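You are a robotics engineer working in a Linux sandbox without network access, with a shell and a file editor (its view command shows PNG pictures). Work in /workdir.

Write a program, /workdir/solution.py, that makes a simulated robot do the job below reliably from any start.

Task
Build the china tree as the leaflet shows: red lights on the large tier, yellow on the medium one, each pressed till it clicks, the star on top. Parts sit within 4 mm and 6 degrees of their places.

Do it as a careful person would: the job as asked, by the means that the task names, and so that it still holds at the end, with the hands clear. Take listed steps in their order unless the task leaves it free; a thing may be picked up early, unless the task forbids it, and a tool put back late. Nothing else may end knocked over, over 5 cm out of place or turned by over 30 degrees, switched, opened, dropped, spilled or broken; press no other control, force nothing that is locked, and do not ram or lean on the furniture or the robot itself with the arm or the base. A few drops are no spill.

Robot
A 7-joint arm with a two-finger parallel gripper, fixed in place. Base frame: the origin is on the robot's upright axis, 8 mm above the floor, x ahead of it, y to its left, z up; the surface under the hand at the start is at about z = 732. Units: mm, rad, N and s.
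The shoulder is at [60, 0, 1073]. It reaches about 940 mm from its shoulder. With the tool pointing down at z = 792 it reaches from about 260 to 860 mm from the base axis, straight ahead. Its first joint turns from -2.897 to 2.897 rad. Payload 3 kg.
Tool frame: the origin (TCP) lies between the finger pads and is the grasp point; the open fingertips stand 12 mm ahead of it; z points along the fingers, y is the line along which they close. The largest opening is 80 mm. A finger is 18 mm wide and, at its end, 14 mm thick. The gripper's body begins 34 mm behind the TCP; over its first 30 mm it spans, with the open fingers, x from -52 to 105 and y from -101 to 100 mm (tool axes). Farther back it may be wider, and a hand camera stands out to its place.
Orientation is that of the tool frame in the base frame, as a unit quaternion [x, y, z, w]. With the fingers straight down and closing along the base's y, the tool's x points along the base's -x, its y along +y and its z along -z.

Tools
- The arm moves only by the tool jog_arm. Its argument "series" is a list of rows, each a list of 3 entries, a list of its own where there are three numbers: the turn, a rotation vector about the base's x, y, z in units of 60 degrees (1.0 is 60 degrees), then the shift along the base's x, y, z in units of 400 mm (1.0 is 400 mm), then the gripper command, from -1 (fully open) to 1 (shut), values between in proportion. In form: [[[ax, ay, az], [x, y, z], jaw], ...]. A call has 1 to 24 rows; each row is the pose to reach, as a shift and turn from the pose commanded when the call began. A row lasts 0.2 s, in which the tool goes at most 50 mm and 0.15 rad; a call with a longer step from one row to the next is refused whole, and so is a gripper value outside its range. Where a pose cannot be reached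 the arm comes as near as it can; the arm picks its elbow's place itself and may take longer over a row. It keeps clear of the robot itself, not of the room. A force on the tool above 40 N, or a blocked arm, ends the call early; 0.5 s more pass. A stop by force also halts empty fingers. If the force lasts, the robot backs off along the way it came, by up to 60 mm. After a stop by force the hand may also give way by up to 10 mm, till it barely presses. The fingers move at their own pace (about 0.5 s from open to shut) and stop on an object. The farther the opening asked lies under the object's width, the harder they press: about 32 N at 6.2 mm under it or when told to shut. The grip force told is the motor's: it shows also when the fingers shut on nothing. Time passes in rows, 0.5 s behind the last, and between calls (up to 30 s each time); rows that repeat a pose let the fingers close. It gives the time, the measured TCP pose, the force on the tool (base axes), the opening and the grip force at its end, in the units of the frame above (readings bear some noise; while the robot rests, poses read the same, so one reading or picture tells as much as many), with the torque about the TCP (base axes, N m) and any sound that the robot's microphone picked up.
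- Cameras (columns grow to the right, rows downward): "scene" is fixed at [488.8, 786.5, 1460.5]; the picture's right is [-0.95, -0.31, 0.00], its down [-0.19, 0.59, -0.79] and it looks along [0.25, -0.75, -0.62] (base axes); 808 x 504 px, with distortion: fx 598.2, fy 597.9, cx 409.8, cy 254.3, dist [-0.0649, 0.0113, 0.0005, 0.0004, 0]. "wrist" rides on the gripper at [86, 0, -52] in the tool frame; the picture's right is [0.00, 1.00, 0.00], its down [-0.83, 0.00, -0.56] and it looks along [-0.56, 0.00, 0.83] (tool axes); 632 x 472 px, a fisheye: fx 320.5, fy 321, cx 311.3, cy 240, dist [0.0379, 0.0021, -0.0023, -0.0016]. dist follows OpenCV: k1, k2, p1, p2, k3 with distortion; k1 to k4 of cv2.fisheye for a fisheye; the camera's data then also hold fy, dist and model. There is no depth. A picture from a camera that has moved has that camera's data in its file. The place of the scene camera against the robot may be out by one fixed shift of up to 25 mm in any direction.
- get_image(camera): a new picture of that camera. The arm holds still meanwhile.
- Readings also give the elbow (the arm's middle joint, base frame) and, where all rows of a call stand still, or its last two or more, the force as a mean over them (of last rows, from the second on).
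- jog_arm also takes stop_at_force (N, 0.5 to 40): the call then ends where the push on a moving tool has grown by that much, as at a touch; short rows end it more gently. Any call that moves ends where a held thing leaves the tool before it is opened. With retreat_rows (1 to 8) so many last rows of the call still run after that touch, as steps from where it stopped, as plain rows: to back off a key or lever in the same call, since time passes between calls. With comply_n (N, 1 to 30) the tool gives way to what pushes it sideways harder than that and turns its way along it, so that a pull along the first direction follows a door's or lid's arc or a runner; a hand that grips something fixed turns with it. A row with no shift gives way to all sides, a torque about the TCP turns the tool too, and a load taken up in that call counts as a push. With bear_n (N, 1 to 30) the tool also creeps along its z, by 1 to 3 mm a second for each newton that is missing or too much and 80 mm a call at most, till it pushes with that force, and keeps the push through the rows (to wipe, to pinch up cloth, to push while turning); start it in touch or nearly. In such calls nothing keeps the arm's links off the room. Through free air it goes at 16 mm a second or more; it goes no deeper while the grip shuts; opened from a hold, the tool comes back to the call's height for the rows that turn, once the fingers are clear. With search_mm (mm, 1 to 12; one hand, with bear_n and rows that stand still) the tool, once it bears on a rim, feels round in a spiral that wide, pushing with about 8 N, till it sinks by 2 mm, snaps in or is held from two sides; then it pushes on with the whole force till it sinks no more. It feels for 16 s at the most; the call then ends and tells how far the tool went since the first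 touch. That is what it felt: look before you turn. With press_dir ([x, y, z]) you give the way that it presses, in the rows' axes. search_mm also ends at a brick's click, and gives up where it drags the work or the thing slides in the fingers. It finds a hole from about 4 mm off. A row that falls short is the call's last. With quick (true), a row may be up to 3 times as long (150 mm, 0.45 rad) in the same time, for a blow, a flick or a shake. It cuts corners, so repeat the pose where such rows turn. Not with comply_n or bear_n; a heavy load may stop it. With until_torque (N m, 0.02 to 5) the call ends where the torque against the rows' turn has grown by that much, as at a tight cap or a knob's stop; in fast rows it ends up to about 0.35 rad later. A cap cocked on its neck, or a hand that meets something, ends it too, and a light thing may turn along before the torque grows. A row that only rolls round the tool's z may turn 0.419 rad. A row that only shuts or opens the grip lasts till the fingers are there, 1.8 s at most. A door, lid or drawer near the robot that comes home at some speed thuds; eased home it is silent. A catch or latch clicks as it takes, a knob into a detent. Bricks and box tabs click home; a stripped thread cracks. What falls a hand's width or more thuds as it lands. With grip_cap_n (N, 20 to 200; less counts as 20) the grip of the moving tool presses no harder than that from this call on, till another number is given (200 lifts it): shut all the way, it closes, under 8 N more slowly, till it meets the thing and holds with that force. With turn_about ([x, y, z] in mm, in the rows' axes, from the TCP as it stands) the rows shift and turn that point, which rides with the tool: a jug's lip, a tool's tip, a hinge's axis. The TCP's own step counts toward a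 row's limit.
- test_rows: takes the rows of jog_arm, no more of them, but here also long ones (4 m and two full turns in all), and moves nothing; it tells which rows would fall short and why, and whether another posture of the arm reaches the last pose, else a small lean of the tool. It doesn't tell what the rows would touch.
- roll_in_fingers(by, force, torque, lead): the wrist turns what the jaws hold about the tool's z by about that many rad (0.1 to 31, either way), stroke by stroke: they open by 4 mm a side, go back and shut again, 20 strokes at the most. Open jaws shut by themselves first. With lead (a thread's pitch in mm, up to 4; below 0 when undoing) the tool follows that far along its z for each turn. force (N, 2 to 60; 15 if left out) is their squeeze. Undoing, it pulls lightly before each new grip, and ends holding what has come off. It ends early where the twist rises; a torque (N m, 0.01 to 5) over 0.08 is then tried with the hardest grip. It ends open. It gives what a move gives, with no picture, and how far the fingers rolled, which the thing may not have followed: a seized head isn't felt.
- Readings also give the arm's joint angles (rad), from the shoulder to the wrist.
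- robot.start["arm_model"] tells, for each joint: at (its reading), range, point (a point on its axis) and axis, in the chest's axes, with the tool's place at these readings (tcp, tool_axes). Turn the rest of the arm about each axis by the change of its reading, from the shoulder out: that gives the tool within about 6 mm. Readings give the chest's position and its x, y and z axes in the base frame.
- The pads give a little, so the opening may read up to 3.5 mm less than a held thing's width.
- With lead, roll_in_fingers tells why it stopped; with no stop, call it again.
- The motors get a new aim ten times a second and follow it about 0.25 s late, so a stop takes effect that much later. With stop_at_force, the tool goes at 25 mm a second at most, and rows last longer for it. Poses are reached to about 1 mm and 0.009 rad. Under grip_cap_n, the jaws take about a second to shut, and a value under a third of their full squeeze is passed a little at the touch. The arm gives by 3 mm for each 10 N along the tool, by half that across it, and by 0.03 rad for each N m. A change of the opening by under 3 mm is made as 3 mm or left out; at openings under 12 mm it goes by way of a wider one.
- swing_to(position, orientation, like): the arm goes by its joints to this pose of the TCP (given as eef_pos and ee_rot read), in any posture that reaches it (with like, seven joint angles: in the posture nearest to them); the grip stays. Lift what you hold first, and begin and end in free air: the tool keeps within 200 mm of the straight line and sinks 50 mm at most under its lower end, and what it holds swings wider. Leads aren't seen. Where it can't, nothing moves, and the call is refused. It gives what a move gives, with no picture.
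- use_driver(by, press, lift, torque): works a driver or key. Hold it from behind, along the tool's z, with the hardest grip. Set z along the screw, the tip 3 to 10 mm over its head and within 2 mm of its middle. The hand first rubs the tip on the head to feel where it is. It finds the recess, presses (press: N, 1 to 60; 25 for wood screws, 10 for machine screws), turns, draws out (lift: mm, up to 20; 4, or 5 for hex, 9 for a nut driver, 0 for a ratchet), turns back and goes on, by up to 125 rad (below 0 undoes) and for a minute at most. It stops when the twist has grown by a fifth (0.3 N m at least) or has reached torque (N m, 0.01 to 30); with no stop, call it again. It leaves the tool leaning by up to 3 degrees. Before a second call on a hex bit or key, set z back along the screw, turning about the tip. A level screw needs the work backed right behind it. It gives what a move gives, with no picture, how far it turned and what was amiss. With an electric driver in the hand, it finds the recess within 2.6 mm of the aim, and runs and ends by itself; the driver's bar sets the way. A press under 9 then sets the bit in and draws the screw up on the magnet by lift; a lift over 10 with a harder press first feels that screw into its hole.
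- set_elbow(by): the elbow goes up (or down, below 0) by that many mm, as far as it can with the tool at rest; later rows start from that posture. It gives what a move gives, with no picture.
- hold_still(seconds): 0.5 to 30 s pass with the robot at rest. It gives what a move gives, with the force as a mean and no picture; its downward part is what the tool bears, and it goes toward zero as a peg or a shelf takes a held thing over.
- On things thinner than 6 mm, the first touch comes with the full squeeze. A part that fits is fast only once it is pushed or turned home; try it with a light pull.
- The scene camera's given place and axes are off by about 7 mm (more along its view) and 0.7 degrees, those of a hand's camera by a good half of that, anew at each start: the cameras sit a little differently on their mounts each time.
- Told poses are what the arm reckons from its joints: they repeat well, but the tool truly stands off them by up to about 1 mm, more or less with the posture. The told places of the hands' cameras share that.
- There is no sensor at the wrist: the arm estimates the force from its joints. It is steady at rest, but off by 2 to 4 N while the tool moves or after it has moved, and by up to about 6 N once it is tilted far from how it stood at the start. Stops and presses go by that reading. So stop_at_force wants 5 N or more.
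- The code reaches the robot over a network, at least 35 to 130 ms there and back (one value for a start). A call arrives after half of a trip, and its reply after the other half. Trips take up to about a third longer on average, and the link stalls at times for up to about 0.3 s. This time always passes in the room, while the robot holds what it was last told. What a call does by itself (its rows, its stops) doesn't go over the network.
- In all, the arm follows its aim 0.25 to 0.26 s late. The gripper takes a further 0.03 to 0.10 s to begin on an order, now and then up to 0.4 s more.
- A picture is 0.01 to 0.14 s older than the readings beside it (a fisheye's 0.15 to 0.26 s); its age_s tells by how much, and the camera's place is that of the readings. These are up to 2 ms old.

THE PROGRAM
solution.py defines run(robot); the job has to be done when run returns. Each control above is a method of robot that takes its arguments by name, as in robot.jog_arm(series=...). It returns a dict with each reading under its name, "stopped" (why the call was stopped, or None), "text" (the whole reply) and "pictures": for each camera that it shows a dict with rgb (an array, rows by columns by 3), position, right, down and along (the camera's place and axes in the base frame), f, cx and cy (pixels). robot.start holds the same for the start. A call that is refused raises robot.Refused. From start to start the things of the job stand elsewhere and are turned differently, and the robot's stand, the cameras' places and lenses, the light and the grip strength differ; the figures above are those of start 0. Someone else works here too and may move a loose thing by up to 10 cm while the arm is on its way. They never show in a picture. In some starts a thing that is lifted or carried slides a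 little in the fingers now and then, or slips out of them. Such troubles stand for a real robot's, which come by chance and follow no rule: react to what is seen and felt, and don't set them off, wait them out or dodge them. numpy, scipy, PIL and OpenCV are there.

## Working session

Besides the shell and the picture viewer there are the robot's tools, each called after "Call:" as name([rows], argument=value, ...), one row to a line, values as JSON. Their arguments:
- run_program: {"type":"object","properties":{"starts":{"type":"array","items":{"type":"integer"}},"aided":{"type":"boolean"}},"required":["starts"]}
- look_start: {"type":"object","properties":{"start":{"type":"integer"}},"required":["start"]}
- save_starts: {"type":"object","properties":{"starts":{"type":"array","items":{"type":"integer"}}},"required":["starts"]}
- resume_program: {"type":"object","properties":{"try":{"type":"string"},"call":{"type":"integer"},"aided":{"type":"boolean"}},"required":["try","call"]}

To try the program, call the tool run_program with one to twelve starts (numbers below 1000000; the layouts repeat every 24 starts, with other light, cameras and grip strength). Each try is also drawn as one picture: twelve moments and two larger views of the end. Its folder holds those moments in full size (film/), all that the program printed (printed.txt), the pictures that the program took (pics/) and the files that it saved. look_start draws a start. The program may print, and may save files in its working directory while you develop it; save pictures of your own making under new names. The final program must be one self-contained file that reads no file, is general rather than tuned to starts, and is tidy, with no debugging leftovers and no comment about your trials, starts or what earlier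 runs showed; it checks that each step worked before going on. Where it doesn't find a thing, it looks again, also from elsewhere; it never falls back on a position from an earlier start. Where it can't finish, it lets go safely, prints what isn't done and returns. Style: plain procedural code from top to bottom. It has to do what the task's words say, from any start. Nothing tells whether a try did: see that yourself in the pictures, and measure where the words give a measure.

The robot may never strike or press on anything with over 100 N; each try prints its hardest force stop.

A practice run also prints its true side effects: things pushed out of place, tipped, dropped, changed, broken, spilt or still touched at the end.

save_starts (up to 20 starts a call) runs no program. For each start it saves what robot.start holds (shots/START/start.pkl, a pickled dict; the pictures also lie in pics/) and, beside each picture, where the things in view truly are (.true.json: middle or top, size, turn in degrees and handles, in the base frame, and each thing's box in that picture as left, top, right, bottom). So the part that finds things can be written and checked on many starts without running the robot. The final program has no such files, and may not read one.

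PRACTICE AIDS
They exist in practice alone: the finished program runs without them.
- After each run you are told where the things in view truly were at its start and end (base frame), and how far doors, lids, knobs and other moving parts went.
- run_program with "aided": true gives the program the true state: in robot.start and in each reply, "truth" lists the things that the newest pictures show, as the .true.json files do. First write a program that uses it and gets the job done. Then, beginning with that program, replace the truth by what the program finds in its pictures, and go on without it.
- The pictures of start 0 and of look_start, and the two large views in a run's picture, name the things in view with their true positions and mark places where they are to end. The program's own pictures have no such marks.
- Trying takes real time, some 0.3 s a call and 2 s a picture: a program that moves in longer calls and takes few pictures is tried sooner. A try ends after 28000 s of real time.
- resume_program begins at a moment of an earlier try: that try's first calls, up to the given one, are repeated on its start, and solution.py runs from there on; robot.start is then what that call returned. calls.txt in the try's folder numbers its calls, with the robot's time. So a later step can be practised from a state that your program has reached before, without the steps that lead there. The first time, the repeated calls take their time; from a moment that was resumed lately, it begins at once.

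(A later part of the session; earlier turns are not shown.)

```bash
cd /workdir && cat src/f_job.py
```

```text
# ---------------------------------------------------------------- the plinth and the tiers

def plan_carrying(part, picks, targets, opening, hover):
    """Pairs of poses for taking a part and for bringing it to one of the targets (position, axes), the best first."""
    positions, axes = (np.array(column) for column in zip(*targets))
    turns, plans = axes @ part["axes"].T, []
    for pick in picks[:16]:
        places = rank(positions + turns @ (pick["pos"] - part["pos"]), turns @ pick["axes"], 0, opening, hover,
                      [part], pick["joints"])
        plans += [(pick, place) for place in places[:1]]
    return sorted(plans, key=lambda plan: plan[0]["cost"] + 2 * plan[1]["cost"])


def neck_grasps(part):
    """Ways to take the plinth or a tier by its neck: from above, or from the side if it lies."""
    width, height = NECK[part["kind"]]
    tilts = np.arange(-64, 17, 8) if lean_of(part) < 60 * DEG else np.arange(-90, 79, 6)
    azimuth, tilt = combinations(heading(UP @ part["axes"]) + circle(24), tilts * DEG)
    axes = part["axes"] @ tool_axes(azimuth, tilt)
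    positions = on_part(part, np.outer(height + 5 * abs(tilt) * np.cos(tilt), UP))
    lowest = (np.concatenate(finger_pieces(width + 20)) @ axes[:, 2].T).min(0)
    raised = np.maximum(world["table"] + 1.5 - lowest - positions[:, 2], 0)
    cost = 4 * abs(tilt) + 4 * np.maximum(tilt, 0) + raised
    picks = rank(positions + np.outer(raised, UP), axes, cost, width + 20, 70, [part])
    return [pick for pick in picks if raised[pick["index"]] < 9]


def take_china(part, targets):
    """Take the plinth or a tier by its neck, and give the planned pose for putting it down."""
    width = NECK[part["kind"]][0]
    for _ in range(4):
        plans = plan_carrying(part, neck_grasps(part), targets, width + 20, 70)
        pick, place = best(plans, f"move the {part['kind']} part")
        travel(pick)
        before = dict(part)
        moved = 0 if part["state"] == "fallen" else measure(part, take_picture())
        if moved < 10 and abs(wrap(yaw_of(part) - yaw_of(before))) < 10 * DEG:
            if grasp(part, pick["pos"] + part["pos"] - before["pos"], pick["axes"], width + 20, width):
                return place
            break
    raise Trouble(f"the {part['kind']} part cannot be taken")


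def place_plinth():
    """Draw the plinth a little nearer if it stands at the end of the arm's reach."""
    plinth = world["plinth"]
    measure(plinth, look_down_on(plinth["pos"], 230))
    too_far = min(apart(plinth["pos"], arm["shoulder"]) - 715, 42 - plinth.get("drawn", 0))
    inward = unit((arm["shoulder"] - plinth["pos"]) * [1, 1, 0])
    for shift in np.arange(too_far, 12, -8):
        for angle in np.array([0, 20, -20, 40, -40]) * DEG:
            target = plinth["pos"] + shift * turn_z(angle) @ inward
            if distance_to_all(target + 74 * level(circle(60)) + 8 * UP, [plinth]).min() > 8:
                take_china(plinth, [(target, plinth["axes"])])
                plinth["drawn"] = 42
                position, _ = tool_for(target, plinth["axes"])
                rise(6)
                move(position + 6 * UP, pace=10)
                feel_down(position[2], 3, 9)
                return release("loose", 20)


def seat_of(kind):
    """Where a tier belongs: position, yaw, and the turn after which it looks the same."""
    below = world[RESTS_ON[kind]]
    yaw = heading(below["pos"] - arm["shoulder"]) if kind == "large" else yaw_of(below)
    return below["pos"] + SEAT_HEIGHT[kind] * UP, yaw + 45 * DEG, (45 if kind == "small" else 90) * DEG


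def is_seated(kind):
    tier, (position, yaw, period) = world[kind], seat_of(kind)
    in_line = kind == "large" or abs(wrap(yaw_of(tier) - yaw, period)) < 3.5 * DEG
    in_place = np.linalg.norm(tier["pos"] - position) < 3.5 and lean_of(tier) < 3 * DEG
    return tier["state"] == "fitted" and in_place and in_line


def seat_tier(tier):
    """Put a tier on the part below it, or lift it and put it back if it sits badly or has to be turned."""
    kind = tier["kind"]
    below = world[RESTS_ON[kind]]
    if tier["state"] == "loose":
        measure(below, look_down_on(below["pos"], 230))
    position, yaw, period = seat_of(kind)
    targets = [(position, turn_z(angle)) for angle in yaw + np.arange(0, 6.28, period)]
    counts = [len(ready_to_press(dict(tier, pos=position, axes=axes))) for _, axes in targets]
    targets = [target for target, count in zip(targets, counts) if count == max(counts)]
    place = take_china(tier, targets)
    depth = PROFILE[below["kind"]][1][0] - SEAT_HEIGHT[kind]
    travel(dict(place, hover=depth + 18))
    found, _, quality = fit(tier, [take_picture()], (3, 3, 3, 0, 0, 3), reaches=(14, 6, 3, 2))
    if quality > 0.55:
        set_pose(tier, found)
        hold(tier)
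    peck(*tool_for(*targets[place["index"]]), depth, search_pattern(3.5, 3.5), force=9)
    release("fitted", 20)
    below["state"] = "fitted"
    rise(70, pace=25)
    set_opening(80)
    measure(tier, take_picture())


def put_on_table(part, targets):
    """Move a tier to one of these free places (position, axes)."""
    place = take_china(part, targets)
    travel(place)
    position, axes = tool_for(*targets[place["index"]])
    move(position + 20 * UP, axes, pace=20)
    feel_down(position[2], 4, 9)
    release("loose", 20)
    set_pose(part, {"pos": targets[place["index"]][0], "axes": targets[place["index"]][1]})
    rise(70, pace=25)


# ---------------------------------------------------------------- the lights

def over_table(spots, azimuth, tilt):
    """Where the tilted tool is with its fingertips on the table and its pads beside these spots of a lying part."""
    height = FINGERTIP * np.cos(tilt) + 9 * abs(np.sin(tilt)) - LIGHT_RADIUS
    return spots - 3 * np.sin(tilt)[:, None] * level(azimuth) + np.outer(height, UP)


def light_grasps(light):
    """Ways to take a lying light, as arrays: position, axes, cost and whether it is taken end to end.
    The first way is the one that leans over its tip."""
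    ways = [(0, 0, -PICK_LEAN, 10.7, 0)]
    ways += [(quarter, skew, tilt, along, 0) for quarter in (0, 2) for tilt in TILTS
             for along, skew in ((7, 0), (2, 0), (12, 0), (7, -20), (7, 20))]
    ways += [(quarter, skew, tilt, 8.5, aside) for quarter in (1, 3) for tilt in TILTS
             for aside in np.linspace(-5.6, 5.6, 9) for skew in range(-18, 19, 6) if abs(aside) + abs(skew) / 3 < 7.7]
    quarter, skew, tilt, along, aside = np.array(ways).T
    axis = light["axes"][:, 2]
    azimuth = heading(axis) + (90 * quarter + skew) * DEG
    positions = over_table(light["pos"] + np.outer(along, axis) + aside[:, None] * level(azimuth), azimuth, tilt)
    endwise = quarter % 2 == 1
    cost = abs(tilt) + abs(along - 7) / 5 + abs(aside) / 3 + abs(skew) / 10 + 5 * endwise
    return positions, tool_axes(azimuth, tilt), cost, endwise


def leaning_grasp(light):
    positions, axes, _, _ = light_grasps(light)
    return [pose for pose in rank(positions[:1], axes[:1], 0, 22, 85, [light]) if pose["cost"] < 5]


def approach(light, pose):
    """Hover over a grasp and find the lying light again; tell whether it still lies as it did."""
    camera = pose["pos"] + pose["hover"] * UP + pose["axes"] @ CAMERA
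    hidden = not all(in_sight(camera, on_part(light, along * UP), room) for along, room in ((-9, 2), (7, 5), (26, 1)))
    if not hidden:
        travel(pose)
    picture = look_down_on(middle_of(light), 200) if hidden else take_picture()
    others = [middle_of(other) for other in lights_of(light["kind"]) if other is not light]
    found = [new for new in find_lights(light["kind"], [picture], middle_of(light), 140)
             if all(apart(middle_of(new), other) > 8 for other in others)]
    if not found:
        raise Trouble(f"a {light['kind']} light is not where it was")
    new = min(found, key=lambda new: apart(middle_of(new), middle_of(light)))
    same = apart(middle_of(new), middle_of(light)) < 4 and new["axes"][:, 2] @ light["axes"][:, 2] > np.cos(9 * DEG)
    light.update(pos=new["pos"], axes=new["axes"])
    if same and hidden:
        travel(pose)
    return same


def plan_laying(light, position, axes):
    """Where to lay a light, held by the tool at this pose, so that it is easy to take with a leaning hand."""
    block, spots = world["block"], free_spots(42)
    cost = (apart(spots, block["pos"]) / 300 + 3 * ramp(distance_to(block, spots), 130, 60)
            + 3 * ramp(apart(spots, world["plinth"]["pos"]), 260, 140) + 2 * ramp(room_to_edge(spots), 160, 70))
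    index, yaw = combinations(np.argsort(cost)[:30], circle(12))
    laid_axes = turn_z(yaw) @ LYING
    laid = spots[index] + LIGHT_RADIUS * UP - 8.5 * level(yaw)
    over, leaning, _, _ = light_grasps(new_part(light["kind"], np.zeros(3), LYING))
    wrists = laid + 130 * level(yaw)
    cost = cost[index] + 3 * ramp(apart(wrists, world["plinth"]["pos"]), 260, 160)
    picks = rank(laid + turn_z(yaw) @ over[0], turn_z(yaw) @ leaning[0], cost, 40, 85, [light])[:60]
    chosen = [pick["index"] for pick in picks]
    if not chosen:
        return []
    axis = light["axes"][:, 2]
    down = abs(axis[2]) * axes[:, 2] - UP
    down = unit(down - down @ axis * axis)
    flatten = turn(np.arccos(-down[2]) * unit(np.cross(UP, down)))
    turns = turn_z(yaw[chosen] - heading(flatten @ axis)) @ flatten
    return rank(laid[chosen] + turns @ (position - light["pos"]), turns @ axes, [pick["cost"] for pick in picks],
                50, 45, [light])


def lay_down(light):
    pose = best(plan_laying(light, *tool_pose()), "lay a light down")
    travel(pose)
    move(pose["pos"] + 14 * UP, pace=20)
    feel_down(pose["pos"][2], 3)
    release("loose")
    light["pos"][2] = world["table"] + LIGHT_RADIUS
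    rise(20, pace=10)


def ways_to_take(light):
    positions, axes, cost, endwise = light_grasps(light)
    ways = []
    for group, opening, width, extra in ((~endwise, 24, 12.4, 0), (~endwise, 17, 12.4, 1.5), (endwise, 46, 37, 0)):
        ways += [dict(pose, opening=opening, width=width)
                 for pose in rank(positions[group], axes[group], cost[group] + extra, opening, 85, [light])]
    return sorted(ways, key=lambda way: way["cost"])


def shift_block(light):
    """Draw the block a little away from a light that lies against it, with the fingertips on its top."""
    block = world["block"]
    beside = (middle_of(light) - block["pos"]) @ block["axes"] * [1, 1, 0]
    away = turn_z(yaw_of(block)) @ unit(np.clip(beside, -BLOCK_SIZE / 2, BLOCK_SIZE / 2) - beside)
    along, azimuth = combinations([0, -26, 12], yaw_of(block) + circle(8))
    positions = on_part(block, np.outer(along, [1, 0, 0]) + (BLOCK_SIZE[2] + FINGERTIP) * UP)
    pose = best(rank(positions, tool_axes(azimuth, 0), abs(along) / 20, 30, 60, [block]), "shift the block")
    travel(pose)
    rise(-40, opening=30, pace=10)
    if abs(feel_down(pose["pos"][2], 4)) < 3:
        block["shifted"] = True
        move(arm["pos"] + 5 * pressing())
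        move(arm["pos"] + 27 * away, pace=3, give=20)
        set_pose(block, dict(block, pos=block["pos"] + 25 * away))
    rise(65, pace=15)
    set_opening(80)
    measure(block, take_picture())


def move_aside(light):
    """Take a light whichever way it can be taken, and lay it in the open."""
    block = world["block"]
    for tries in range(6):
        against_block = distance_to(block, middle_of(light)) < 25 and light["pos"][2] < world["table"] + 12
        if against_block and "shifted" not in block and (tries == 3 or not ways_to_take(light)):
            shift_block(light)
        pose = best(ways_to_take(light), f"take a {light['kind']} light")
        if approach(light, pose):
            ways = [way for way in ways_to_take(light) if np.trace(way["axes"].T @ pose["axes"]) > 2.7]
            if ways and grasp(light, ways[0]["pos"], ways[0]["axes"], ways[0]["opening"], ways[0]["width"], touch=True):
                return lay_down(light)
    raise Trouble(f"a {light['kind']} light cannot be taken")


def clear_round_plinth():
    """Take away the lights that the growing tree would cover or shut in."""
    outward = unit((world["plinth"]["pos"] - arm["shoulder"]) * [1, 1, 0])
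    for light in lights_of("yellow", "loose"):
        offset = middle_of(light) - world["plinth"]["pos"]
        if apart(offset, outward * np.clip(offset @ outward, 0, 200)) < 175 and ways_to_take(light):
            move_aside(light)


def check_held(light, picture):
    """Find a held light's stem in a picture, and allow for any slide in the fingers."""
    shifts = level_grid(0, 13, 0.2)[..., :2] @ [tool_pose()[1][:, 1], light["axes"][:, 2]]
    seen = sample(picture[light["kind"]], project(picture, on_part(light, -5 * UP) + shifts))
    aside, along, _ = np.moveaxis(abs(level_grid(0, 5.6, 0.2)), -1, 0)
    score = mean_under(seen, (aside < 3.1) & (along < 5.1)) - mean_under(seen, (aside > 3.1) & (along < 5.1))
    score[abs(shifts @ tool_pose()[1][:, 1]) > 2] = 0
    shift = shifts.reshape(-1, 3)[score.argmax()]
    if score.max() < 0.3 or np.linalg.norm(shift) > 6:
        raise Trouble(f"a {light['kind']} light has slid in the fingers")
    light["pos"] = light["pos"] + shift
    hold(light)


def take_lying(light):
    """Take a lying light with the hand leaning over its tip, so that it can be turned upright."""
    for _ in range(8):
        poses = leaning_grasp(light)
        if not poses:
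            move_aside(light)
            continue
        if approach(light, poses[0]):
            positions, axes, _, _ = light_grasps(light)
            if grasp(light, positions[0], axes[0], 22, 2 * LIGHT_RADIUS, touch=True):
                return
    raise Trouble(f"a {light['kind']} light cannot be taken")


def take_from_block(part, pick, width):
    """Draw a standing light or the star out of the block."""
    offset = pick["pos"] - part["pos"]
    travel(pick)
    picture = take_picture()
    if measure(world["block"], picture) > 6:
        raise Trouble("the block has moved")
    there = stands_in(part["kind"], [picture], part["pos"])
    if not there or not grasp(part, part["pos"] + offset, pick["axes"], width + 10, width):
        part["state"] = "fallen" if part["kind"] == "star" else "standing" if there else "loose"
        raise Trouble(f"the {part['kind']} part cannot be taken from the block")
    rise(18, pace=8)


def take_standing(light):
    """Take a light from the block with the hand tilted as it is at the sockets."""
    azimuth = circle(24)
    picks = rank(light["pos"] + 16.5 * UP - 7 * level(azimuth), tool_axes(azimuth, UPRIGHT_TILT), 0, 22, 70, [light])
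    take_from_block(light, best(picks, "reach into the block"), 2 * LIGHT_RADIUS)


def lever(tier, socket, side, tip):
    """The tool pose with one fingertip on the tier's ledge and the other this high over a socket."""
    radius, height = LEDGE[tier["kind"]]
    span = SOCKET_RADIUS[tier["kind"]] - radius
    outward = level(circle(4)[socket])
    rock = turn(np.cross(UP, outward) * np.arcsin((height - SOCKET_HEIGHT - tip) / span))
< truncated lines 306-308 >
...rd) + side * np.pi / 2, 0)


def lever_poses(tier, socket):
    """Poses from which the hand can rock onto the light in a socket."""
    poses, ignore = [], [world[tier["kind"]], *lights_on(tier)]
    for side in (1, -1):
        positions, axes = (np.array(column) for column in zip(*[lever(tier, socket, side, tip) for tip in (36, 24)]))
        for pose in rank(positions[:1], axes[:1], 0, STRADDLE[tier["kind"]][1], 45, ignore):
            rocked, reached = inverse(positions[1:] - 12 * UP, axes[1:], pose["joints"][None])
            if reached[0] and rocked[0, 3] > 0.75:
                poses.append(dict(pose, side=side))
    return sorted(poses, key=lambda pose: pose["cost"])


def ready_to_press(tier):
    """The tier's lights that have not clicked yet and can be reached."""
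    return [light for light in sorted(lights_on(tier), key=lambda light: light["socket"])
            if light["state"] == "started" and lever_poses(tier, light["socket"])]


def free_sockets(tier):
    return sorted(set(range(4)) - {light["socket"] for light in lights_on(tier)})


def socket_poses(tier, which, ignore=()):
    """The best pose for starting a light in each of these sockets, with the tilted hand facing the tier.
    The most awkward socket comes first; there are no poses unless all of them are reached."""
    socket, bearing = combinations(which, np.arange(-75, 76, 7.5) * DEG)
    holes = on_part(tier, sockets(tier["kind"])[socket])
    azimuth = heading(tier["pos"] - holes) + bearing
    poses = {}
    for pose in rank(holes - 8.7 * level(azimuth) + 19 * UP, tool_axes(azimuth, UPRIGHT_TILT), bearing ** 2, 22, 95,
                     ignore, near=np.array([0, 0, 0, 2, 0, 0.7, -0.8])):
        pose.update(socket=socket[pose["index"]], azimuth=azimuth[pose["index"]])
        poses.setdefault(pose["socket"], pose)
    return list(poses.values())[::-1] if len(poses) == len(which) else []


def bring_to_hand(tier):
    """Move a tier to a place on the table where the hand gets at all of its sockets."""
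    spots = free_spots(PROFILE[tier["kind"]][0][-1] + 25, [tier] + lights_on(tier))
    cost = (abs(apart(spots, arm["shoulder"]) - 510) / 20 + apart(spots, tier["pos"]) / 300
            + 4 * ramp(abs(heading(spots - arm["shoulder"])), 1.0, 1.7)
            + 6 * ramp(distance_to_all(spots + 5 * UP, [tier] + lights_on(tier)) - RIM_RADIUS[tier["kind"]], 140, 30))
    before, places = dict(tier), []
    for i in np.argsort(cost)[:30]:
        for yaw in heading(spots[i] - arm["shoulder"]) + np.array([0, 45]) * DEG:
            set_pose(tier, {"pos": spots[i], "axes": turn_z(yaw)})
            poses = socket_poses(tier, range(4), lights_on(tier))
            places += [dict(tier, cost=cost[i] + 2 * pose["cost"]) for pose in poses[:1]]
    set_pose(tier, before)
    place = best(sorted(places, key=lambda place: place["cost"]), f"work on the {tier['kind']} tier")
    put_on_table(tier, [(place["pos"], place["axes"] @ quarter) for quarter in turn_z(circle(4))])


def stem_showing(light, picture):
    """How much of a held light's stem is seen, in mm."""
    points = on_part(light, np.outer(np.linspace(-9.75, -0.25, 20), UP))
    return 10 * np.mean(sample(picture[light["kind"]], project(picture, points)) > 0.4)


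def push_in(mouth):
    """Push a held light into a socket in small steps, unless it stands on the rim; tell how deep it goes."""
    feel_down(mouth[2] + 1.5, 0)
    unloaded, depths = arm["reading"]["wrist_force"][2], []
    for step in range(12):
        depths.append(mouth[2] - tool_pose()[0][2])
        stuck = step == 3 and depths[3] - depths[1] < 0.6 or arm["reading"]["wrist_force"][2] - unloaded > 12
        if stuck or depths[-1] > START_DEPTH - 1.05:
            break
        move(arm["pos"] + min(1.6, START_DEPTH + 0.3 - depths[-1]) * pressing(), give=15)
    move(arm["pos"] - (tool_pose()[0][2] - arm["pos"][2]) * pressing())
    return depths[-1]


def start_in_socket(light, tier):
    """Push the held light's stem just far enough into a free socket to stay there."""
    for _ in range(3):
        pose = best(socket_poses(tier, free_sockets(tier)), "reach a socket")
        travel(pose)
        picture = take_picture()
        if measure(tier, picture) < 5:
            break
    hole, clicks = on_part(tier, sockets(tier["kind"])[pose["socket"]]), arm["clicks"]
    for offset in search_pattern(5, 1.7, pose["azimuth"]):
        check_held(light, picture)
        mouth = tool_pose()[0] + hole - light["pos"] + offset + STEM[light["kind"]] * UP
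        move(mouth + 25 * UP, pace=20)
        depth = push_in(mouth)
        if depth > START_DEPTH - 1.2 and stem_showing(light, take_picture()) < 7.5:
            release("fitted" if arm["clicks"] > clicks else "started", 9)
            light.update(pos=hole, axes=np.eye(3), holder=tier["kind"], socket=pose["socket"])
            return rise(35, pace=10)
        move(mouth + 25 * UP, pace=5)
        if abs(depth) > 2:
            break
        picture = take_picture()
    raise Trouble(f"a {light['kind']} light does not go into its socket")


def pressing():
    """The way to drive the yielding arm so that it pushes straight down."""
    reach = arm["pos"] - arm["shoulder"]
    return -UP - np.interp(np.hypot(*reach[:2]), [600, 720, 800], [0.3, 0.23, 0.14]) * level(heading(reach))


def set_upright(light, tier, side, picture):
    """If a light leans in or out in its socket, stroke its tip upright with one fingertip."""
    outward = unit((light["pos"] - tier["pos"]) * [1, 1, 0])
    lean = np.clip(tip_offset(light, picture) @ outward, -4.5, 4.5)
    if abs(lean) > 2:
        position, axes = lever(tier, light["socket"], side, 27)
        for aside, up in ((lean, 12), (lean, 4), (-lean, 4), (-lean, 12)):
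            move(position + aside / 2 * outward + up * UP, axes, pace=2)


def press_home(light, tier):
    """Bear on the tier's ledge with one finger, and rock the hand till the other clicks the light home."""
    for _ in range(3):
        pose = best(lever_poses(tier, light["socket"]), "press a light")
        travel(pose)
        picture = take_picture()
        if measure(tier, picture) < 5:
            break
    if not stands_in(light["kind"], [picture], light["pos"] + 5 * UP):
        raise Trouble(f"a {light['kind']} light does not stand in its socket")
    rest, rest_axes = lever(tier, light["socket"], pose["side"], 35.5)
    move(rest + 30 * UP, rest_axes, STRADDLE[tier["kind"]][1], pace=5)
    set_upright(light, tier, pose["side"], picture)
    move(rest + 15 * UP, rest_axes, pace=5)
    above = feel_down(rest[2], 4)
    clicks, drive = arm["clicks"], above * UP + 9 * pressing()
    for force, tip in ((17, 26), (21, 25.3), (25, 24.6), (28, 24), (30, 24)) if abs(above) < 3 else ():
        with suppress(Trouble):
            move(rest + drive, rest_axes, pace=3, give=25)
            felt = np.array(arm["reading"]["wrist_force"])
            drive += 0.12 * felt * [1, 1, 0] + np.clip(0.5 * (force - felt[2]), -3, 3) * pressing()
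            position, axes = lever(tier, light["socket"], pose["side"], tip)
            move(position + drive, axes, pace=0.5, give=25)
        if arm["clicks"] > clicks:
            light["state"] = "fitted"
            break
    move(rest + max(above, 0) * UP, rest_axes, pace=4)
    rise(30, pace=15)
    if light["state"] != "fitted":
        raise Trouble(f"a {light['kind']} light does not click")


def start_light(tier):
    """Start one more light in a tier while that stands on the table."""
    colour, poses = COLOUR[tier["kind"]], socket_poses(tier, free_sockets(tier))
    if tier["state"] != "loose" or not poses or poses[0]["cost"] > 8.5 and not lights_on(tier):
        bring_to_hand(tier)
    loose = lights_of(colour, "loose")
    lights = (lights_of(colour, "standing") or list(filter(leaning_grasp, loose))
              or list(filter(ways_to_take, loose)) or loose)
    if not lights:
        raise Trouble(f"a {colour} light is missing")
    if lights[0]["state"] == "standing":
        take_standing(lights[0])
    else:
        take_lying(lights[0])
    start_in_socket(lights[0], tier)


# ---------------------------------------------------------------- the star

def star_grasps(star):
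    """Ways to take a fallen star: by its faces, or across two of its points."""
    points = star["axes"] @ star_turns()
    lines = np.vstack([star["axes"][:, 1], points[:, :, 0]])
    spots = middle_of(star) + np.vstack([-3 * UP, 8 * points[:, :, 2] + 3.5 * UP])
    picks = []
    for number, (line, spot) in enumerate(zip(lines, spots)):
        side, tilt = combinations([1, -1], TILTS)
        azimuth, width = heading(line) - side * np.pi / 2, 49 if number else 7.5
        roll = turn(level(azimuth) * (side * np.arcsin(line[2]))[:, None])
        positions = spot + np.einsum("nij,nj->ni", roll, over_table(0, azimuth, tilt))
        picks += [dict(pick, width=width, square=number < 2)
                  for pick in rank(positions, roll @ tool_axes(azimuth, tilt), abs(tilt), width + 12, 70, [star])]
    return sorted(picks, key=lambda pick: pick["cost"])


def take_fallen_star(star, targets):
    """Take the star for the top of the tree; where it is too hemmed in for that, move it into the open."""
    picks = star_grasps(star)
    plans = plan_carrying(star, [pick for pick in picks if pick["square"]], targets, 62, 35)
    pick, place = plans[0] if plans else (best(picks, "take the star"), None)
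    travel(pick)
    if not grasp(star, pick["pos"], pick["axes"], pick["width"] + 12, pick["width"]) or not place:
        raise Trouble("the star has to be taken anew")
    return place


def take_standing_star(star, targets):
    azimuth, tilt = combinations(yaw_of(star) + circle(2), np.array([0, -10, -20]) * DEG)
    picks = rank(star["pos"] + STAR_GRIP * UP, tool_axes(azimuth, tilt), 8 * abs(tilt), 18, 70, [star])
    pick, place = best(plan_carrying(star, picks, targets, 20, 35), "bring the star to the top")
    take_from_block(star, pick, 7.5)
    return place


def fit_star():
    star, small = world["star"], world["small"]
    if small["state"] != "fitted":
        add_tier("small")
    targets = [(small["pos"] + SEAT_HEIGHT["star"] * UP, axes) for axes in turn_z(yaw_of(world["medium"]) + circle(4))]
    if star["state"] != "fitted":
        standing = star["state"] == "standing"
        place = take_standing_star(star, targets) if standing else take_fallen_star(star, targets)
        travel(place)
        if standing:
            measure(small, take_picture())
        position, axes = tool_for(small["pos"] + SEAT_HEIGHT["star"] * UP, targets[place["index"]][1])
        peck(position, axes, STEM["star"], search_pattern(5, 2.5, heading(axes[:, 1]) + np.pi / 2), force=12)
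        release("fitted")
        rise(60, pace=15)
    if not stands_in("star", [look_down_on(targets[0][0], 190)], targets[0][0]):
        star["state"] = "fallen"
        raise Trouble("the star does not stand on the top")


# ---------------------------------------------------------------- the job

def put_away():
    """Set whatever is in the hand down on a free spot of the table."""
    part = arm["held"]
    if not part:
        return
    if part["kind"] in LIGHTS:
        return lay_down(part)
    spots = free_spots(PROFILE[part["kind"]][0][-1] + 15 if part["kind"] in PROFILE else 70)
    index, yaw = combinations(np.argsort(apart(spots, arm["pos"]))[:20], circle(12))
    height = -(held_points() @ arm["grasp axes"][2]).min()
    poses = rank(spots[index] + max(height, 15) * UP, turn_z(yaw) @ arm["grasp axes"], 0, 80, 40)
    travel(best(poses, f"put the {part['kind']} part down"))
    feel_down(poses[0]["pos"][2], 6, 9, 8)
    release("fallen" if part["kind"] in RESTS_ON else "loose", 20)
    rise(70, pace=20)


def add_tier(kind):
    """Put a tier on the tree and click its lights home; what is already done is passed over."""
    tier = world[kind]
    while kind in COLOUR and free_sockets(tier):
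        start_light(tier)
    if world["plinth"]["state"] == tier["state"] == "loose":
        clear_round_plinth()
        place_plinth()
    if kind != "large" and world[RESTS_ON[kind]]["state"] != "fitted":
        add_tier(RESTS_ON[kind])
    for _ in range(5):
        if is_seated(kind):
            for light in ready_to_press(tier):
                press_home(light, tier)
            inspect(tier)
            if kind in COLOUR and free_sockets(tier):
                raise Trouble(f"a {COLOUR[kind]} light has come out")
            if is_seated(kind) and all(light["state"] == "fitted" for light in lights_on(tier)):
                return
        seat_tier(tier)
    raise Trouble(f"the {kind} tier cannot be finished")


def take_down():
    """Take the tiers off the tree again if they hem in something that lies beside it."""
    spots = [middle_of(part) for part in lying_parts()]
    if not any(apart(spot, world["plinth"]["pos"]) < 230 and spot[2] < world["table"] + 60 for spot in spots):
        return
    for kind in ("small", "medium", "large"):
        if world[kind]["state"] == "fitted":
            spots = free_spots(PROFILE[kind][0][-1] + 20)
            spots = spots[np.argsort(-distance_to_all(spots + 5 * UP))[:8]]
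            put_on_table(world[kind], [(spot, axes) for spot in spots for axes in turn_z(circle(8))])


def attempt(name, step, *arguments):
    """Do a step; after trouble, empty the hand, look over the table again and go on with it."""
    troubles = []
    while len(troubles) < 10 and (len(troubles) < 5 or len(set(map(str, troubles[-5:]))) > 1):
        try:
            if troubles:
                put_away()
            if troubles and step is not survey:
                survey()
                if [type(trouble) for trouble in troubles[-2:]] == [NoRoom, NoRoom]:
                    take_down()
            step(*arguments)
            return True
        except (Trouble, arm["robot"].Refused) as trouble:
            print(f"{name}: {trouble}")
            troubles.append(trouble)
    return False


def withdraw():
    """Set down whatever is still held, and take the open hand clear of the work."""
    with suppress(Trouble, arm["robot"].Refused):
        put_away()
    with suppress(Trouble, arm["robot"].Refused):
        if arm["held"]:
            feel_down(world["table"], 0, slack=np.inf)
            release("loose")
        rise(np.clip(world["table"] + 380 - arm["pos"][2], 20, 150), pace=20)


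def run(robot):
    begin(robot)
    steps = [("finding the parts", survey),
             ("the large tier with the red lights", add_tier, "large"),
             ("the medium tier with the yellow lights", add_tier, "medium"),
             ("the small tier", add_tier, "small"),
             ("the star", fit_star)]
    while steps and attempt(*steps[0]):
        steps.pop(0)
    withdraw()
    print("Not done: " + ", ".join(step[0] for step in steps) if steps else "The tree is built.")
```

```bash
cd /workdir && cat src/d_move.py src/e_survey.py
```

```text
# ---------------------------------------------------------------- moving

def begin(robot):
    start, model = robot.start, robot.start["arm_model"]
    chest, origin = np.array(start["chest axes"], float), np.array(start["chest position"], float)
    limits = np.array(model["range"], float).T + [[0.12], [-0.12]]
    limits[0, 3] = 0.55
    for state in (arm, eye, world):
        state.clear()
    arm.update({"robot": robot, "reading": start, "opening": 80.0, "held": None, "clicks": 0, "refused": [],
                "limits": limits,
                "pivots": np.array(model["point"]) @ chest + origin,
                "joint axes": unit(np.array(model["axis"]) @ chest),
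                "model angles": np.array(model["at"]),
                "model tcp": np.array(model["tcp"]) @ chest + origin,
                "model axes": Rotation.from_matrix((np.array(model["tool_axes"]) @ chest).T).as_matrix()})
    arm["shoulder"] = arm["pivots"][0]
    arm["pos"], arm["axes"] = tool_pose()
    eye["mount"] = np.zeros(6)
    world.update({"table": TABLE_ABOUT, "lights": []})


def tool_pose():
    return np.array(arm["reading"]["eef_pos"], float), Rotation.from_quat(arm["reading"]["ee_rot"]).as_matrix()


def note(reply):
    """Keep a reading, carry the held part along in the model, and notice when it is gone."""
    arm["reading"] = reply
    arm["clicks"] += "snap" in str(reply.get("heard"))
    if arm["held"]:
        part, (position, axes) = arm["held"], tool_pose()
        set_pose(part, {"pos": position + axes @ arm["held pos"], "axes": axes @ arm["held axes"]})
        if reply["gripper_width"] < 0.3 * arm["held width"] or "left the tool" in (reply["stopped"] or ""):
            part["state"], arm["held"] = "fallen" if part["kind"] in RESTS_ON else "loose", None
            arm["reading"] = arm["robot"].hold_still(seconds=1.5)
            arm["pos"], arm["axes"] = tool_pose()
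            raise Trouble(f"the {part['kind']} part slipped out of the fingers")


def move(position, axes=None, opening=None, pace=40.0, force=None, give=8.0):
    """Go straight to a pose, pace mm a row. With a force, stop at a touch and tell whether there was one."""
    axes = arm["axes"] if axes is None else axes
    arm["opening"] = arm["opening"] if opening is None else opening
    shift = position - arm["pos"]
    rotation = Rotation.from_matrix(axes @ arm["axes"].T).as_rotvec()
    count = int(np.clip(np.ceil(max(np.linalg.norm(shift) / pace, np.linalg.norm(rotation) / 0.1)), 1, 24))
    rows = [[(rotation * share / (60 * DEG)).tolist(), (shift * share / 400).tolist(), float(1 - arm["opening"] / 40)]
            for share in np.arange(1, count + 1) / count]
    reply = arm["robot"].jog_arm(series=rows, **({"stop_at_force": force} if force else {}))
    touched = bool(force) and "the force on the tool" in (reply["stopped"] or "")
    if touched:
        position = arm["pos"] + unit(shift) * (unit(shift) @ (reply["eef_pos"] - arm["pos"]))
    arm["pos"], arm["axes"] = np.array(position, float), axes
    note(reply)
    if reply["stopped"] and not touched or np.linalg.norm(reply["eef_pos"] - arm["pos"]) > give:
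        arm["pos"], arm["axes"] = tool_pose()
        if not arm["held"]:
            arm["opening"] = min(80, reply["gripper_width"] + 6)
        raise Trouble(f"the hand was held up ({reply['stopped']})")
    return touched


def rise(by, **options):
    return move(arm["pos"] + by * UP, **options)


def set_opening(opening):
    move(arm["pos"], opening=opening)


def feel_down(height, beyond, force=6.0, slack=1.5):
    """Lower the tool gently till it touches, expecting that at this height; tell how far above it ends."""
    for _ in range(4):
        before = arm["pos"][2]
        touched = rise(height - beyond - before, pace=2.0, force=force)
        if not touched or arm["pos"][2] < height + slack or before - arm["pos"][2] < 1:
            break
    return tool_pose()[0][2] - height


def held_points():
    part = arm["held"]
    if part["kind"] in PROFILE:
        points = (level(circle(24)) * np.linspace(0, PROFILE[part["kind"]][0][-1], 5)[:, None, None]).reshape(-1, 3)
    else:
        half, top = (STAR_RADIUS, MIDDLE + STAR_RADIUS) if part["kind"] == "star" else (5, 27)
        points = box_points([-half, 0, half], [-5, 5], [-STEM[part["kind"]], 8, top])
    return points @ arm["held axes"].T + arm["held pos"]


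def path_gap(joints):
    positions, axes, _, _ = forward(joints)
    gap = min(hand_gap(positions, axes, 80).min(), arm_gap(joints).min() + 10)
    lowest = held_points() if arm["held"] else finger_pieces(80)[0]
    points = positions[:, None] + np.concatenate([lowest, hand_points(80)[0]]) @ axes.transpose(0, 2, 1)
    return min(gap, distance_to_all(points[:, :len(lowest)]).min(), points[..., 2].min() - world["table"] - 10)


def swing(position, axes, joints, splits=3):
    """Go to a pose by the joints; a way that the arm refuses is tried in halves."""
    try:
        reply = arm["robot"].swing_to(position=position.tolist(), like=joints.tolist(),
                                      orientation=Rotation.from_matrix(axes).as_quat().tolist())
    except arm["robot"].Refused:
        if not splits:
            raise
        middle = (joints + arm["reading"]["joint angles"]) / 2
        positions, tools, _, _ = forward(middle[None])
        swing(positions[0], tools[0], middle, splits - 1)
        return swing(position, axes, joints, splits - 1)
    arm["pos"], arm["axes"] = position, axes
    note(reply)
    if reply["stopped"]:
        arm["pos"], arm["axes"] = tool_pose()
        raise Trouble(f"the arm was held up ({reply['stopped']})")


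def travel(pose):
    """Go up as far as is needed, swing over, and come down to hover over the pose."""
    ends = np.array([arm["pos"], pose["pos"] + pose["hover"] * UP])
    axes = np.array([arm["axes"], pose["axes"]])
    joints = np.array([arm["reading"]["joint angles"], pose["joints"]])
    for floor in world["table"] + np.arange(60, 480, 20):
        raised = np.maximum(ends, [-np.inf, -np.inf, floor])
        joints, reached = inverse(raised, axes, joints)
        raised[~reached] = forward(joints)[0][~reached]
        if path_gap(np.linspace(*joints, 40)) > 15:
            break
    else:
        raise Trouble("no free way for the arm")
    if raised[0, 2] > ends[0, 2] + 0.5:
        move(raised[0], pace=25)
    if not arm["held"] and arm["opening"] < 77:
        set_opening(80)
    try:
        swing(raised[1], axes[1], joints[1])
    except arm["robot"].Refused:
        arm["refused"].append(pose["joints"])
        raise
    if raised[1, 2] > ends[1, 2] + 0.5:
        move(ends[1], pace=25)


def take_picture():
    note(arm["robot"].hold_still(seconds=0.5))
    raw = arm["robot"].get_image(camera="wrist")["pictures"]["wrist"]
    return develop(dict(raw, hand=(*tool_pose(), arm["reading"]["gripper_width"])))


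def look_down_on(point, distance):
    """Take a picture of a point from as nearly above it as can be."""
    azimuth, tilt, farther = combinations(circle(12), np.array([-50, -36, -22, -8]) * DEG, [0, 50, 100])
    axes = tool_axes(azimuth, tilt)
    ahead = CAMERA + np.outer(distance + farther, [-np.sin(22 * DEG), 0, np.cos(22 * DEG)])
    positions = point - np.einsum("nij,nj->ni", axes, ahead)
    travel(best(rank(positions, axes, 8 * abs(tilt + 22 * DEG) + farther / 40, 80, 0), "look"))
    return take_picture()


def hold(part):
    position, axes = tool_pose()
    part["state"] = "held"
    arm.update({"held": part, "held pos": (part["pos"] - position) @ axes, "held axes": axes.T @ part["axes"],
                "held width": arm["reading"]["gripper_width"]})


def grasp(part, position, axes, opening, width, touch=False):
    """Come down from the hover, to a touch of the fingertips if asked, and shut; tell whether the part is held."""
    hover = arm["pos"]
    move(position + 35 * UP, axes, opening, pace=20)
    above = feel_down(position[2], 3 if touch else 0)
    if above < 2.5:
        if touch:
            rise(1.0)
        set_opening(0)
        if -4 < arm["reading"]["gripper_width"] - width < 2.5:
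            part["pos"] = part["pos"] + touch * above * UP
            part["pos"] += (tool_pose()[0] - middle_of(part)) @ axes[:, 1] * axes[:, 1]
            arm["grasp axes"] = axes
            hold(part)
            return True
        set_opening(opening)
    rise(hover[2] - arm["pos"][2], pace=15)
    return False


def release(state, widen=12.0):
    arm["held"]["state"], arm["held"] = state, None
    set_opening(min(80, arm["reading"]["gripper_width"] + widen))


def tool_for(position, axes):
    """The tool pose(s) that bring the held part to the given pose(s)."""
    tool = axes @ arm["held axes"].T
    return position - tool @ arm["held pos"], tool


def peck(position, axes, depth, offsets, force=6.0, slack=2.0):
    """Lower the held part into a seat of this depth, trying one sideways offset after another."""
    for offset in offsets:
        move(position + offset + (depth + 4) * UP, axes, pace=20)
        above = feel_down(position[2], 12, force, slack)
        if -7 < above < slack:
            return
        rise(max(position[2] + depth + 4 - arm["pos"][2], 4), pace=15)
        if not 0 < above < depth + 3:
            break
    raise Trouble(f"the {arm['held']['kind']} part does not go into its seat")


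def search_pattern(along, across, azimuth=0.0):
    """Offsets in an ellipse with these half axes, the nearest first."""
    row, column = combinations(np.arange(-4, 5), np.arange(-6, 7))
    offsets = 1.6 * np.stack([column + row % 2 / 2, row * 0.87, 0 * row], -1)
    size = np.hypot(offsets[:, 0] / along, offsets[:, 1] / across)
    return offsets[np.argsort(size)[:np.sum(size <= 1)]] @ turn_z(azimuth).T


# ---------------------------------------------------------------- getting to know the table

def work_direction():
    """The heading from the shoulder to the green parts, by the fixed camera."""
    scene = arm["robot"].start["pictures"]["scene"]
    red, green, blue = np.moveaxis(cv2.blur(scene["rgb"], (5, 5)) + 4.0, -1, 0)
    rows, columns = np.nonzero((green > 1.25 * red) & (green > 1.15 * blue))
    rays = np.stack([(columns - scene["cx"]) / scene["f"], (rows - scene["cy"]) / scene["f"], np.ones(len(rows))], -1)
    rays = rays @ np.array([scene["right"], scene["down"], scene["along"]])
    rays = rays[rays[:, 2] < -0.1]
    spots = scene["position"] + rays * (world["table"] + 30 - scene["position"][2]) / rays[:, 2:] - arm["shoulder"]
    spots = spots[np.hypot(spots[:, 0], spots[:, 1]) < 950]
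    if len(spots) < 200:
        return heading(arm["pos"] - arm["shoulder"])
    return np.percentile(heading(spots), [2, 98]).mean()


def overview(stations):
    """Pictures from high over the table; a station is a distance and an angle from the work direction."""
    pictures = []
    for distance, angle in stations:
        azimuth = world["direction"] + angle * DEG
        position = arm["shoulder"] * [1, 1, 0] + distance * level(azimuth) + (world["table"] + 350) * UP
        poses = rank(position, tool_axes(np.array([azimuth + np.pi]), -0.55), 0, 80, 0)
        if poses:
            with suppress(arm["robot"].Refused):
                travel(poses[0])
            pictures.append(take_picture())
    return pictures


def find_large_parts(pictures):
    """Find the block and whatever china stands loose; tell what is not found."""
    missing = []
    for kind in ("block", *PROFILE):
        if kind not in world or world[kind]["state"] == "loose":
            part = find_shape(kind, pictures, world["centre"], 650)
            if part is None:
                missing.append(kind)
            elif kind not in world or np.linalg.norm(part["pos"] - world[kind]["pos"]) > 8:
                view = [min(pictures, key=lambda p: apart(p["position"], part["pos"]))]
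                set_pose(world.setdefault(kind, part), face_sockets(align(part, view), view))
    return missing


def find_loose_lights(pictures):
    """Find the lights that lie on the table or the block; tell the colours of which too few are found."""
    block = world["block"]
    world["lights"] = [light for light in world["lights"] if light["state"] != "loose"]
    for colour in LIGHTS:
        lying = []
        for light in find_lights(colour, pictures, world["centre"] + LIGHT_RADIUS * UP, 750):
            around = np.fmax.reduce(looks_like(pictures, "wood", middle_of(light) + 26 * level(circle(24))))
            if apart(light["pos"], arm["shoulder"]) < 920 and mean_seen(around) > 0.3:
                lying.append(light)
        for light in find_lights(colour, pictures, block["pos"] + (BLOCK_SIZE[2] + LIGHT_RADIUS) * UP, 140):
            others = [*lying, *world["lights"], world["star"]]
            nearest = min(apart(middle_of(light), middle_of(other)) for other in others)
            if distance_to(block, middle_of(light)) < LIGHT_RADIUS + 0.5 and nearest > 25:
                lying.append(light)
        world["lights"] += lying[:4 - len(lights_of(colour))]
    return [colour for colour in LIGHTS if len(lights_of(colour)) < 4]


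def find_upright(tier, overviews):
    """Find a fallen tier that has landed upright, on its seat or on the table."""
    for centre, reach, state in ((seat_of(tier["kind"])[0], 0, "fitted"), (world["centre"], 650, "loose")):
        rough = find_shape(tier["kind"], overviews, centre, reach)
        if rough:
            views = sorted(overviews, key=lambda picture: apart(picture["position"], rough["pos"]))[:3]
            found, _, quality = fit(align(rough, views), views, (3, 3, 3, 1, 1, 3))
            in_place = apart(found["pos"], centre) < reach + 5 and abs(found["pos"][2] - centre[2]) < 4
            if quality > 0.55 and in_place and lean_of(found) < 2.5 * DEG:
                return new_part(tier["kind"], [*found["pos"][:2], centre[2]], turn_z(yaw_of(found)), state)
    return None


def look_round(spot, radius):
    """Pictures from up to three sides of a thing of this radius."""
    pictures = []
    for side in circle(3):
        azimuth, tilt, distance = combinations(side + np.array([0, -0.5, 0.5]), [0, -0.2, -0.5], [75, 120, 170])
        axes = tool_axes(azimuth, tilt)
        positions = spot - (distance + radius)[:, None] * axes[:, :, 2]
        for pose in rank(positions, axes, distance / 30 - 8 * tilt + 4 * abs(azimuth - side), 80, 0):
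            if in_sight(pose["pos"] + pose["axes"] @ CAMERA, spot + radius * UP, 5):
                travel(pose)
                pictures.append(take_picture())
                break
    return pictures


def find_fallen(part, pictures):
    """Find a fallen tier or star and see how it rests; tell whether that worked."""
    kind = part["kind"]
    found = find_upright(part, pictures) if kind in RIM_RADIUS else None
    if not found:
        spot = spot_fallen(kind, pictures)
        set_pose(part, new_part(kind, spot - MIDDLE * UP, turn_z(yaw_of(part))))
        pictures = look_round(spot, RIM_RADIUS.get(kind, 0))
        found, misfit = fit_fallen(kind, pictures, spot) if len(pictures) > 1 else (None, np.inf)
        if misfit > 1.3:
            return False
    if kind in RIM_RADIUS:
        found["axes"] = max(found["axes"] @ turn_z(circle(8)), key=lambda axes: np.sum(axes * part["axes"]))
        found = face_sockets(found, pictures)
    set_pose(part, found)
    part["state"] = found["state"]
    if part["state"] == "fitted":
        world[RESTS_ON[kind]]["state"] = "fitted"
    return True


def lights_of(colour, *states):
    return [light for light in world["lights"] if light["kind"] == colour and (light["state"] in states or not states)]


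def set_pose(part, found):
    """Give a part a new pose, and take along what stands in it."""
    for other in all_parts():
        if other["state"] not in ("loose", "fallen") and other.get("holder") == part["kind"]:
            other["pos"] = on_part(found, (other["pos"] - part["pos"]) @ part["axes"])
            other["axes"] = found["axes"] @ part["axes"].T @ other["axes"]
    part["pos"], part["axes"] = found["pos"], found["axes"]


def lights_on(tier):
    return lights_of(COLOUR.get(tier["kind"]), "started", "fitted")


def measure(part, picture):
    """Measure the block, the plinth or a tier in a close picture; tell how far it is from where it was."""
    kind = part["kind"]
    freedom = {"plinth": (3, 3, 0, 0, 0, 0), "block": (3, 3, 3, 0, 0, 2)}.get(kind, (3, 3, 1, 0.5, 0.5, 3))
    if kind in RIM_RADIUS and apart(picture["position"], part["pos"]) > 130:
        freedom = (3, 3, 0, 0, 0, 3)
    found, _, quality = fit(part, [picture], freedom)
    if quality < (0.8 if kind == "block" else 0.7):
        upright = dict(part, axes=turn_z(yaw_of(part)))
        for rough in (upright, find_shape(kind, [picture], part["pos"], 120)):
            if rough:
                other, _, other_quality = fit(align(rough, [picture]), [picture], freedom)
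                if other_quality > quality + 0.05:
                    found, quality = other, other_quality
    if quality < 0.55:
        raise Trouble(f"the {kind} part is not where it was")
    moved = apart(found["pos"], part["pos"])
    if kind in RIM_RADIUS:
        lobes = round((yaw_of(part) - yaw_of(found)) / (45 * DEG))
        found["axes"] = found["axes"] @ turn_z(lobes * 45 * DEG)
        moved += RIM_RADIUS[kind] * abs(wrap(yaw_of(part) - yaw_of(found))) / 2
        if part["state"] == "loose" and (moved > 8 or apart(picture["position"], part["pos"]) < 130):
            found = face_sockets(found, [picture])
    set_pose(part, found)
    return moved


def free_spots(room, ignore=()):
    """Places on the table, in easy reach, with this much room round them."""
    spots = level_grid(world["centre"], 600, 25).reshape(-1, 3)
    spots = spots[(abs(apart(spots, arm["shoulder"]) - 540) < 180) & (room_to_edge(spots) > max(room, 70))]
    spots = spots[distance_to_all(spots + 5 * UP, ignore) > room] if len(spots) else spots
    if not len(spots):
        raise Trouble("there is no free place on the table")
    return spots


def touch_table(picture):
    """Feel the table's height with the shut fingers, near the block."""
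    spots = free_spots(50)
    patches = spots[:, None] + level_grid(0, 40, 4).reshape(-1, 3)
    spots = spots[sum(looks_like([picture], colour, patches)[0] for colour in LIGHTS).max(1) < 0.7]
    spots = spots[np.argsort(apart(spots, world["block"]["pos"]))[:40]]
    axes = tool_axes(heading(spots - arm["shoulder"]) + np.pi, 0)
    pose = best(rank(spots + FINGERTIP * UP, axes, apart(spots, world["block"]["pos"]) / 100, 20, 60), "feel the table")
    travel(pose)
    rise(-25, opening=14, pace=8)
    above = feel_down(pose["pos"][2] - 35, 0)
    if above < 1.5:
        raise Trouble("the table is not felt")
    set_table(tool_pose()[0][2] - FINGERTIP)


def set_table(height):
    change = (height - world["table"]) * UP
    for part in all_parts():
        part["pos"] = part["pos"] + change
    world.update({"table": height, "centre": world["centre"] + change, "map corner": world["map corner"] + change})


def calibrate():
    """Turn the hand over the block's holes to learn how the camera sits; see what stands in the holes."""
    block = world["block"]
    close_up = look_down_on(block["pos"], 230)
    measure(block, close_up)
    height, block["pos"][2] = block["pos"][2], world["table"]
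    set_table(height)
    world["star"] = dict(new_part("star", on_part(block, STAR_HOLE), block["axes"], "standing"), holder="block")
    touch_table(close_up)
    position = on_part(block, BLOCK_HOLES.mean(0)) + 90 * UP
    pictures, places = [], []
    for azimuth in heading(position - arm["shoulder"]) + np.array([2.8, 0.8, -1.2]):
        travel(best(rank(position, tool_axes(np.array([azimuth]), 0), 0, 80, 0), "look at the block"))
        pictures.append(take_picture())
        measure(block, pictures[-1])
        places.append(block["pos"])
    equations = [np.hstack([np.eye(3), -picture["axes"].T]) for picture in pictures] + [[[0, 0, 9, 0, 0, 0]]]
    answer = np.linalg.lstsq(np.concatenate(equations), np.append(places, 9 * world["table"]), rcond=None)[0]
    eye["mount"][:3] += answer[3:]
    found, eye["mount"], quality = fit(dict(block, pos=answer[:3]), pictures, (3, 3, 0, 0.1, 0.1, 2),
                                       mount_freedom=(4, 4, 4, 0.5, 0.5, 0))
    if quality < 0.7 or np.linalg.norm(eye["mount"][:3]) > 22:
        eye["mount"] = np.zeros(6)
        raise Trouble("the views of the block do not agree")
    set_pose(block, found)
    find_standing_lights(pictures)


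def find_standing_lights(pictures):
    world["lights"] = [light for light in world["lights"] if light["state"] != "standing"]
    for hole in on_part(world["block"], BLOCK_HOLES):
        for colour in LIGHTS:
            if stands_in(colour, pictures, hole):
                world["lights"].append(dict(new_part(colour, hole, np.eye(3), "standing"), holder="block"))


def inspect(tier):
    """Measure a tier from above, and see in which of its sockets lights stand."""
    picture = look_down_on(tier["pos"], 230)
    measure(tier, picture)
    if tier["kind"] not in COLOUR:
        return
    colour, known = COLOUR[tier["kind"]], {light["socket"]: light["state"] for light in lights_on(tier)}
    world["lights"] = [light for light in world["lights"] if light.get("holder") != tier["kind"]]
    for socket, hole in enumerate(on_part(tier, sockets(tier["kind"]))):
        if stands_in(colour, [picture], hole + 3 * UP):
            light = new_part(colour, hole, np.eye(3), known.get(socket, "started"))
            world["lights"].append(dict(light, holder=tier["kind"], socket=socket))


def survey():
    """Look over the whole table, and farther afield if something is missing."""
    if "direction" not in world:
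        world["direction"] = work_direction()
        world["centre"] = arm["shoulder"] * [1, 1, 0] + 620 * level(world["direction"]) + world["table"] * UP
        world.update({"map corner": world["centre"], "room map": np.arange(-150.0, 300, 10).reshape(1, 1, -1)})
    pictures = []
    for stations in ([(500, 0), (500, -30), (720, -22), (720, 0), (720, 22), (500, 30)],
                     [(650, 48), (480, 65), (420, 15), (420, -15), (480, -65), (650, -48), (800, -12), (800, 12)]):
        pictures += overview(stations)
        missing = find_large_parts(pictures)
        if "block" in missing:
            continue
        if not eye["mount"].any():
            map_room(pictures)
            calibrate()
            pictures = [develop(picture) for picture in pictures]
            missing = find_large_parts(pictures)
        fallen = [part for part in all_parts() if part["state"] == "fallen"]
        missing += [part["kind"] for part in fallen if not find_fallen(part, pictures)]
        map_room(pictures)
        for kind, colour in COLOUR.items():
            if lights_of(colour, "started") and world[kind]["state"] != "fallen":
                inspect(world[kind])
        missing += find_loose_lights(pictures)
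        if not missing:
            return
    lost = [kind for kind in missing if kind not in LIGHTS and world.get(kind, {}).get("state") != "loose"]
    if lost or not eye["mount"].any():
        raise Trouble("not found: " + ", ".join(missing))
```

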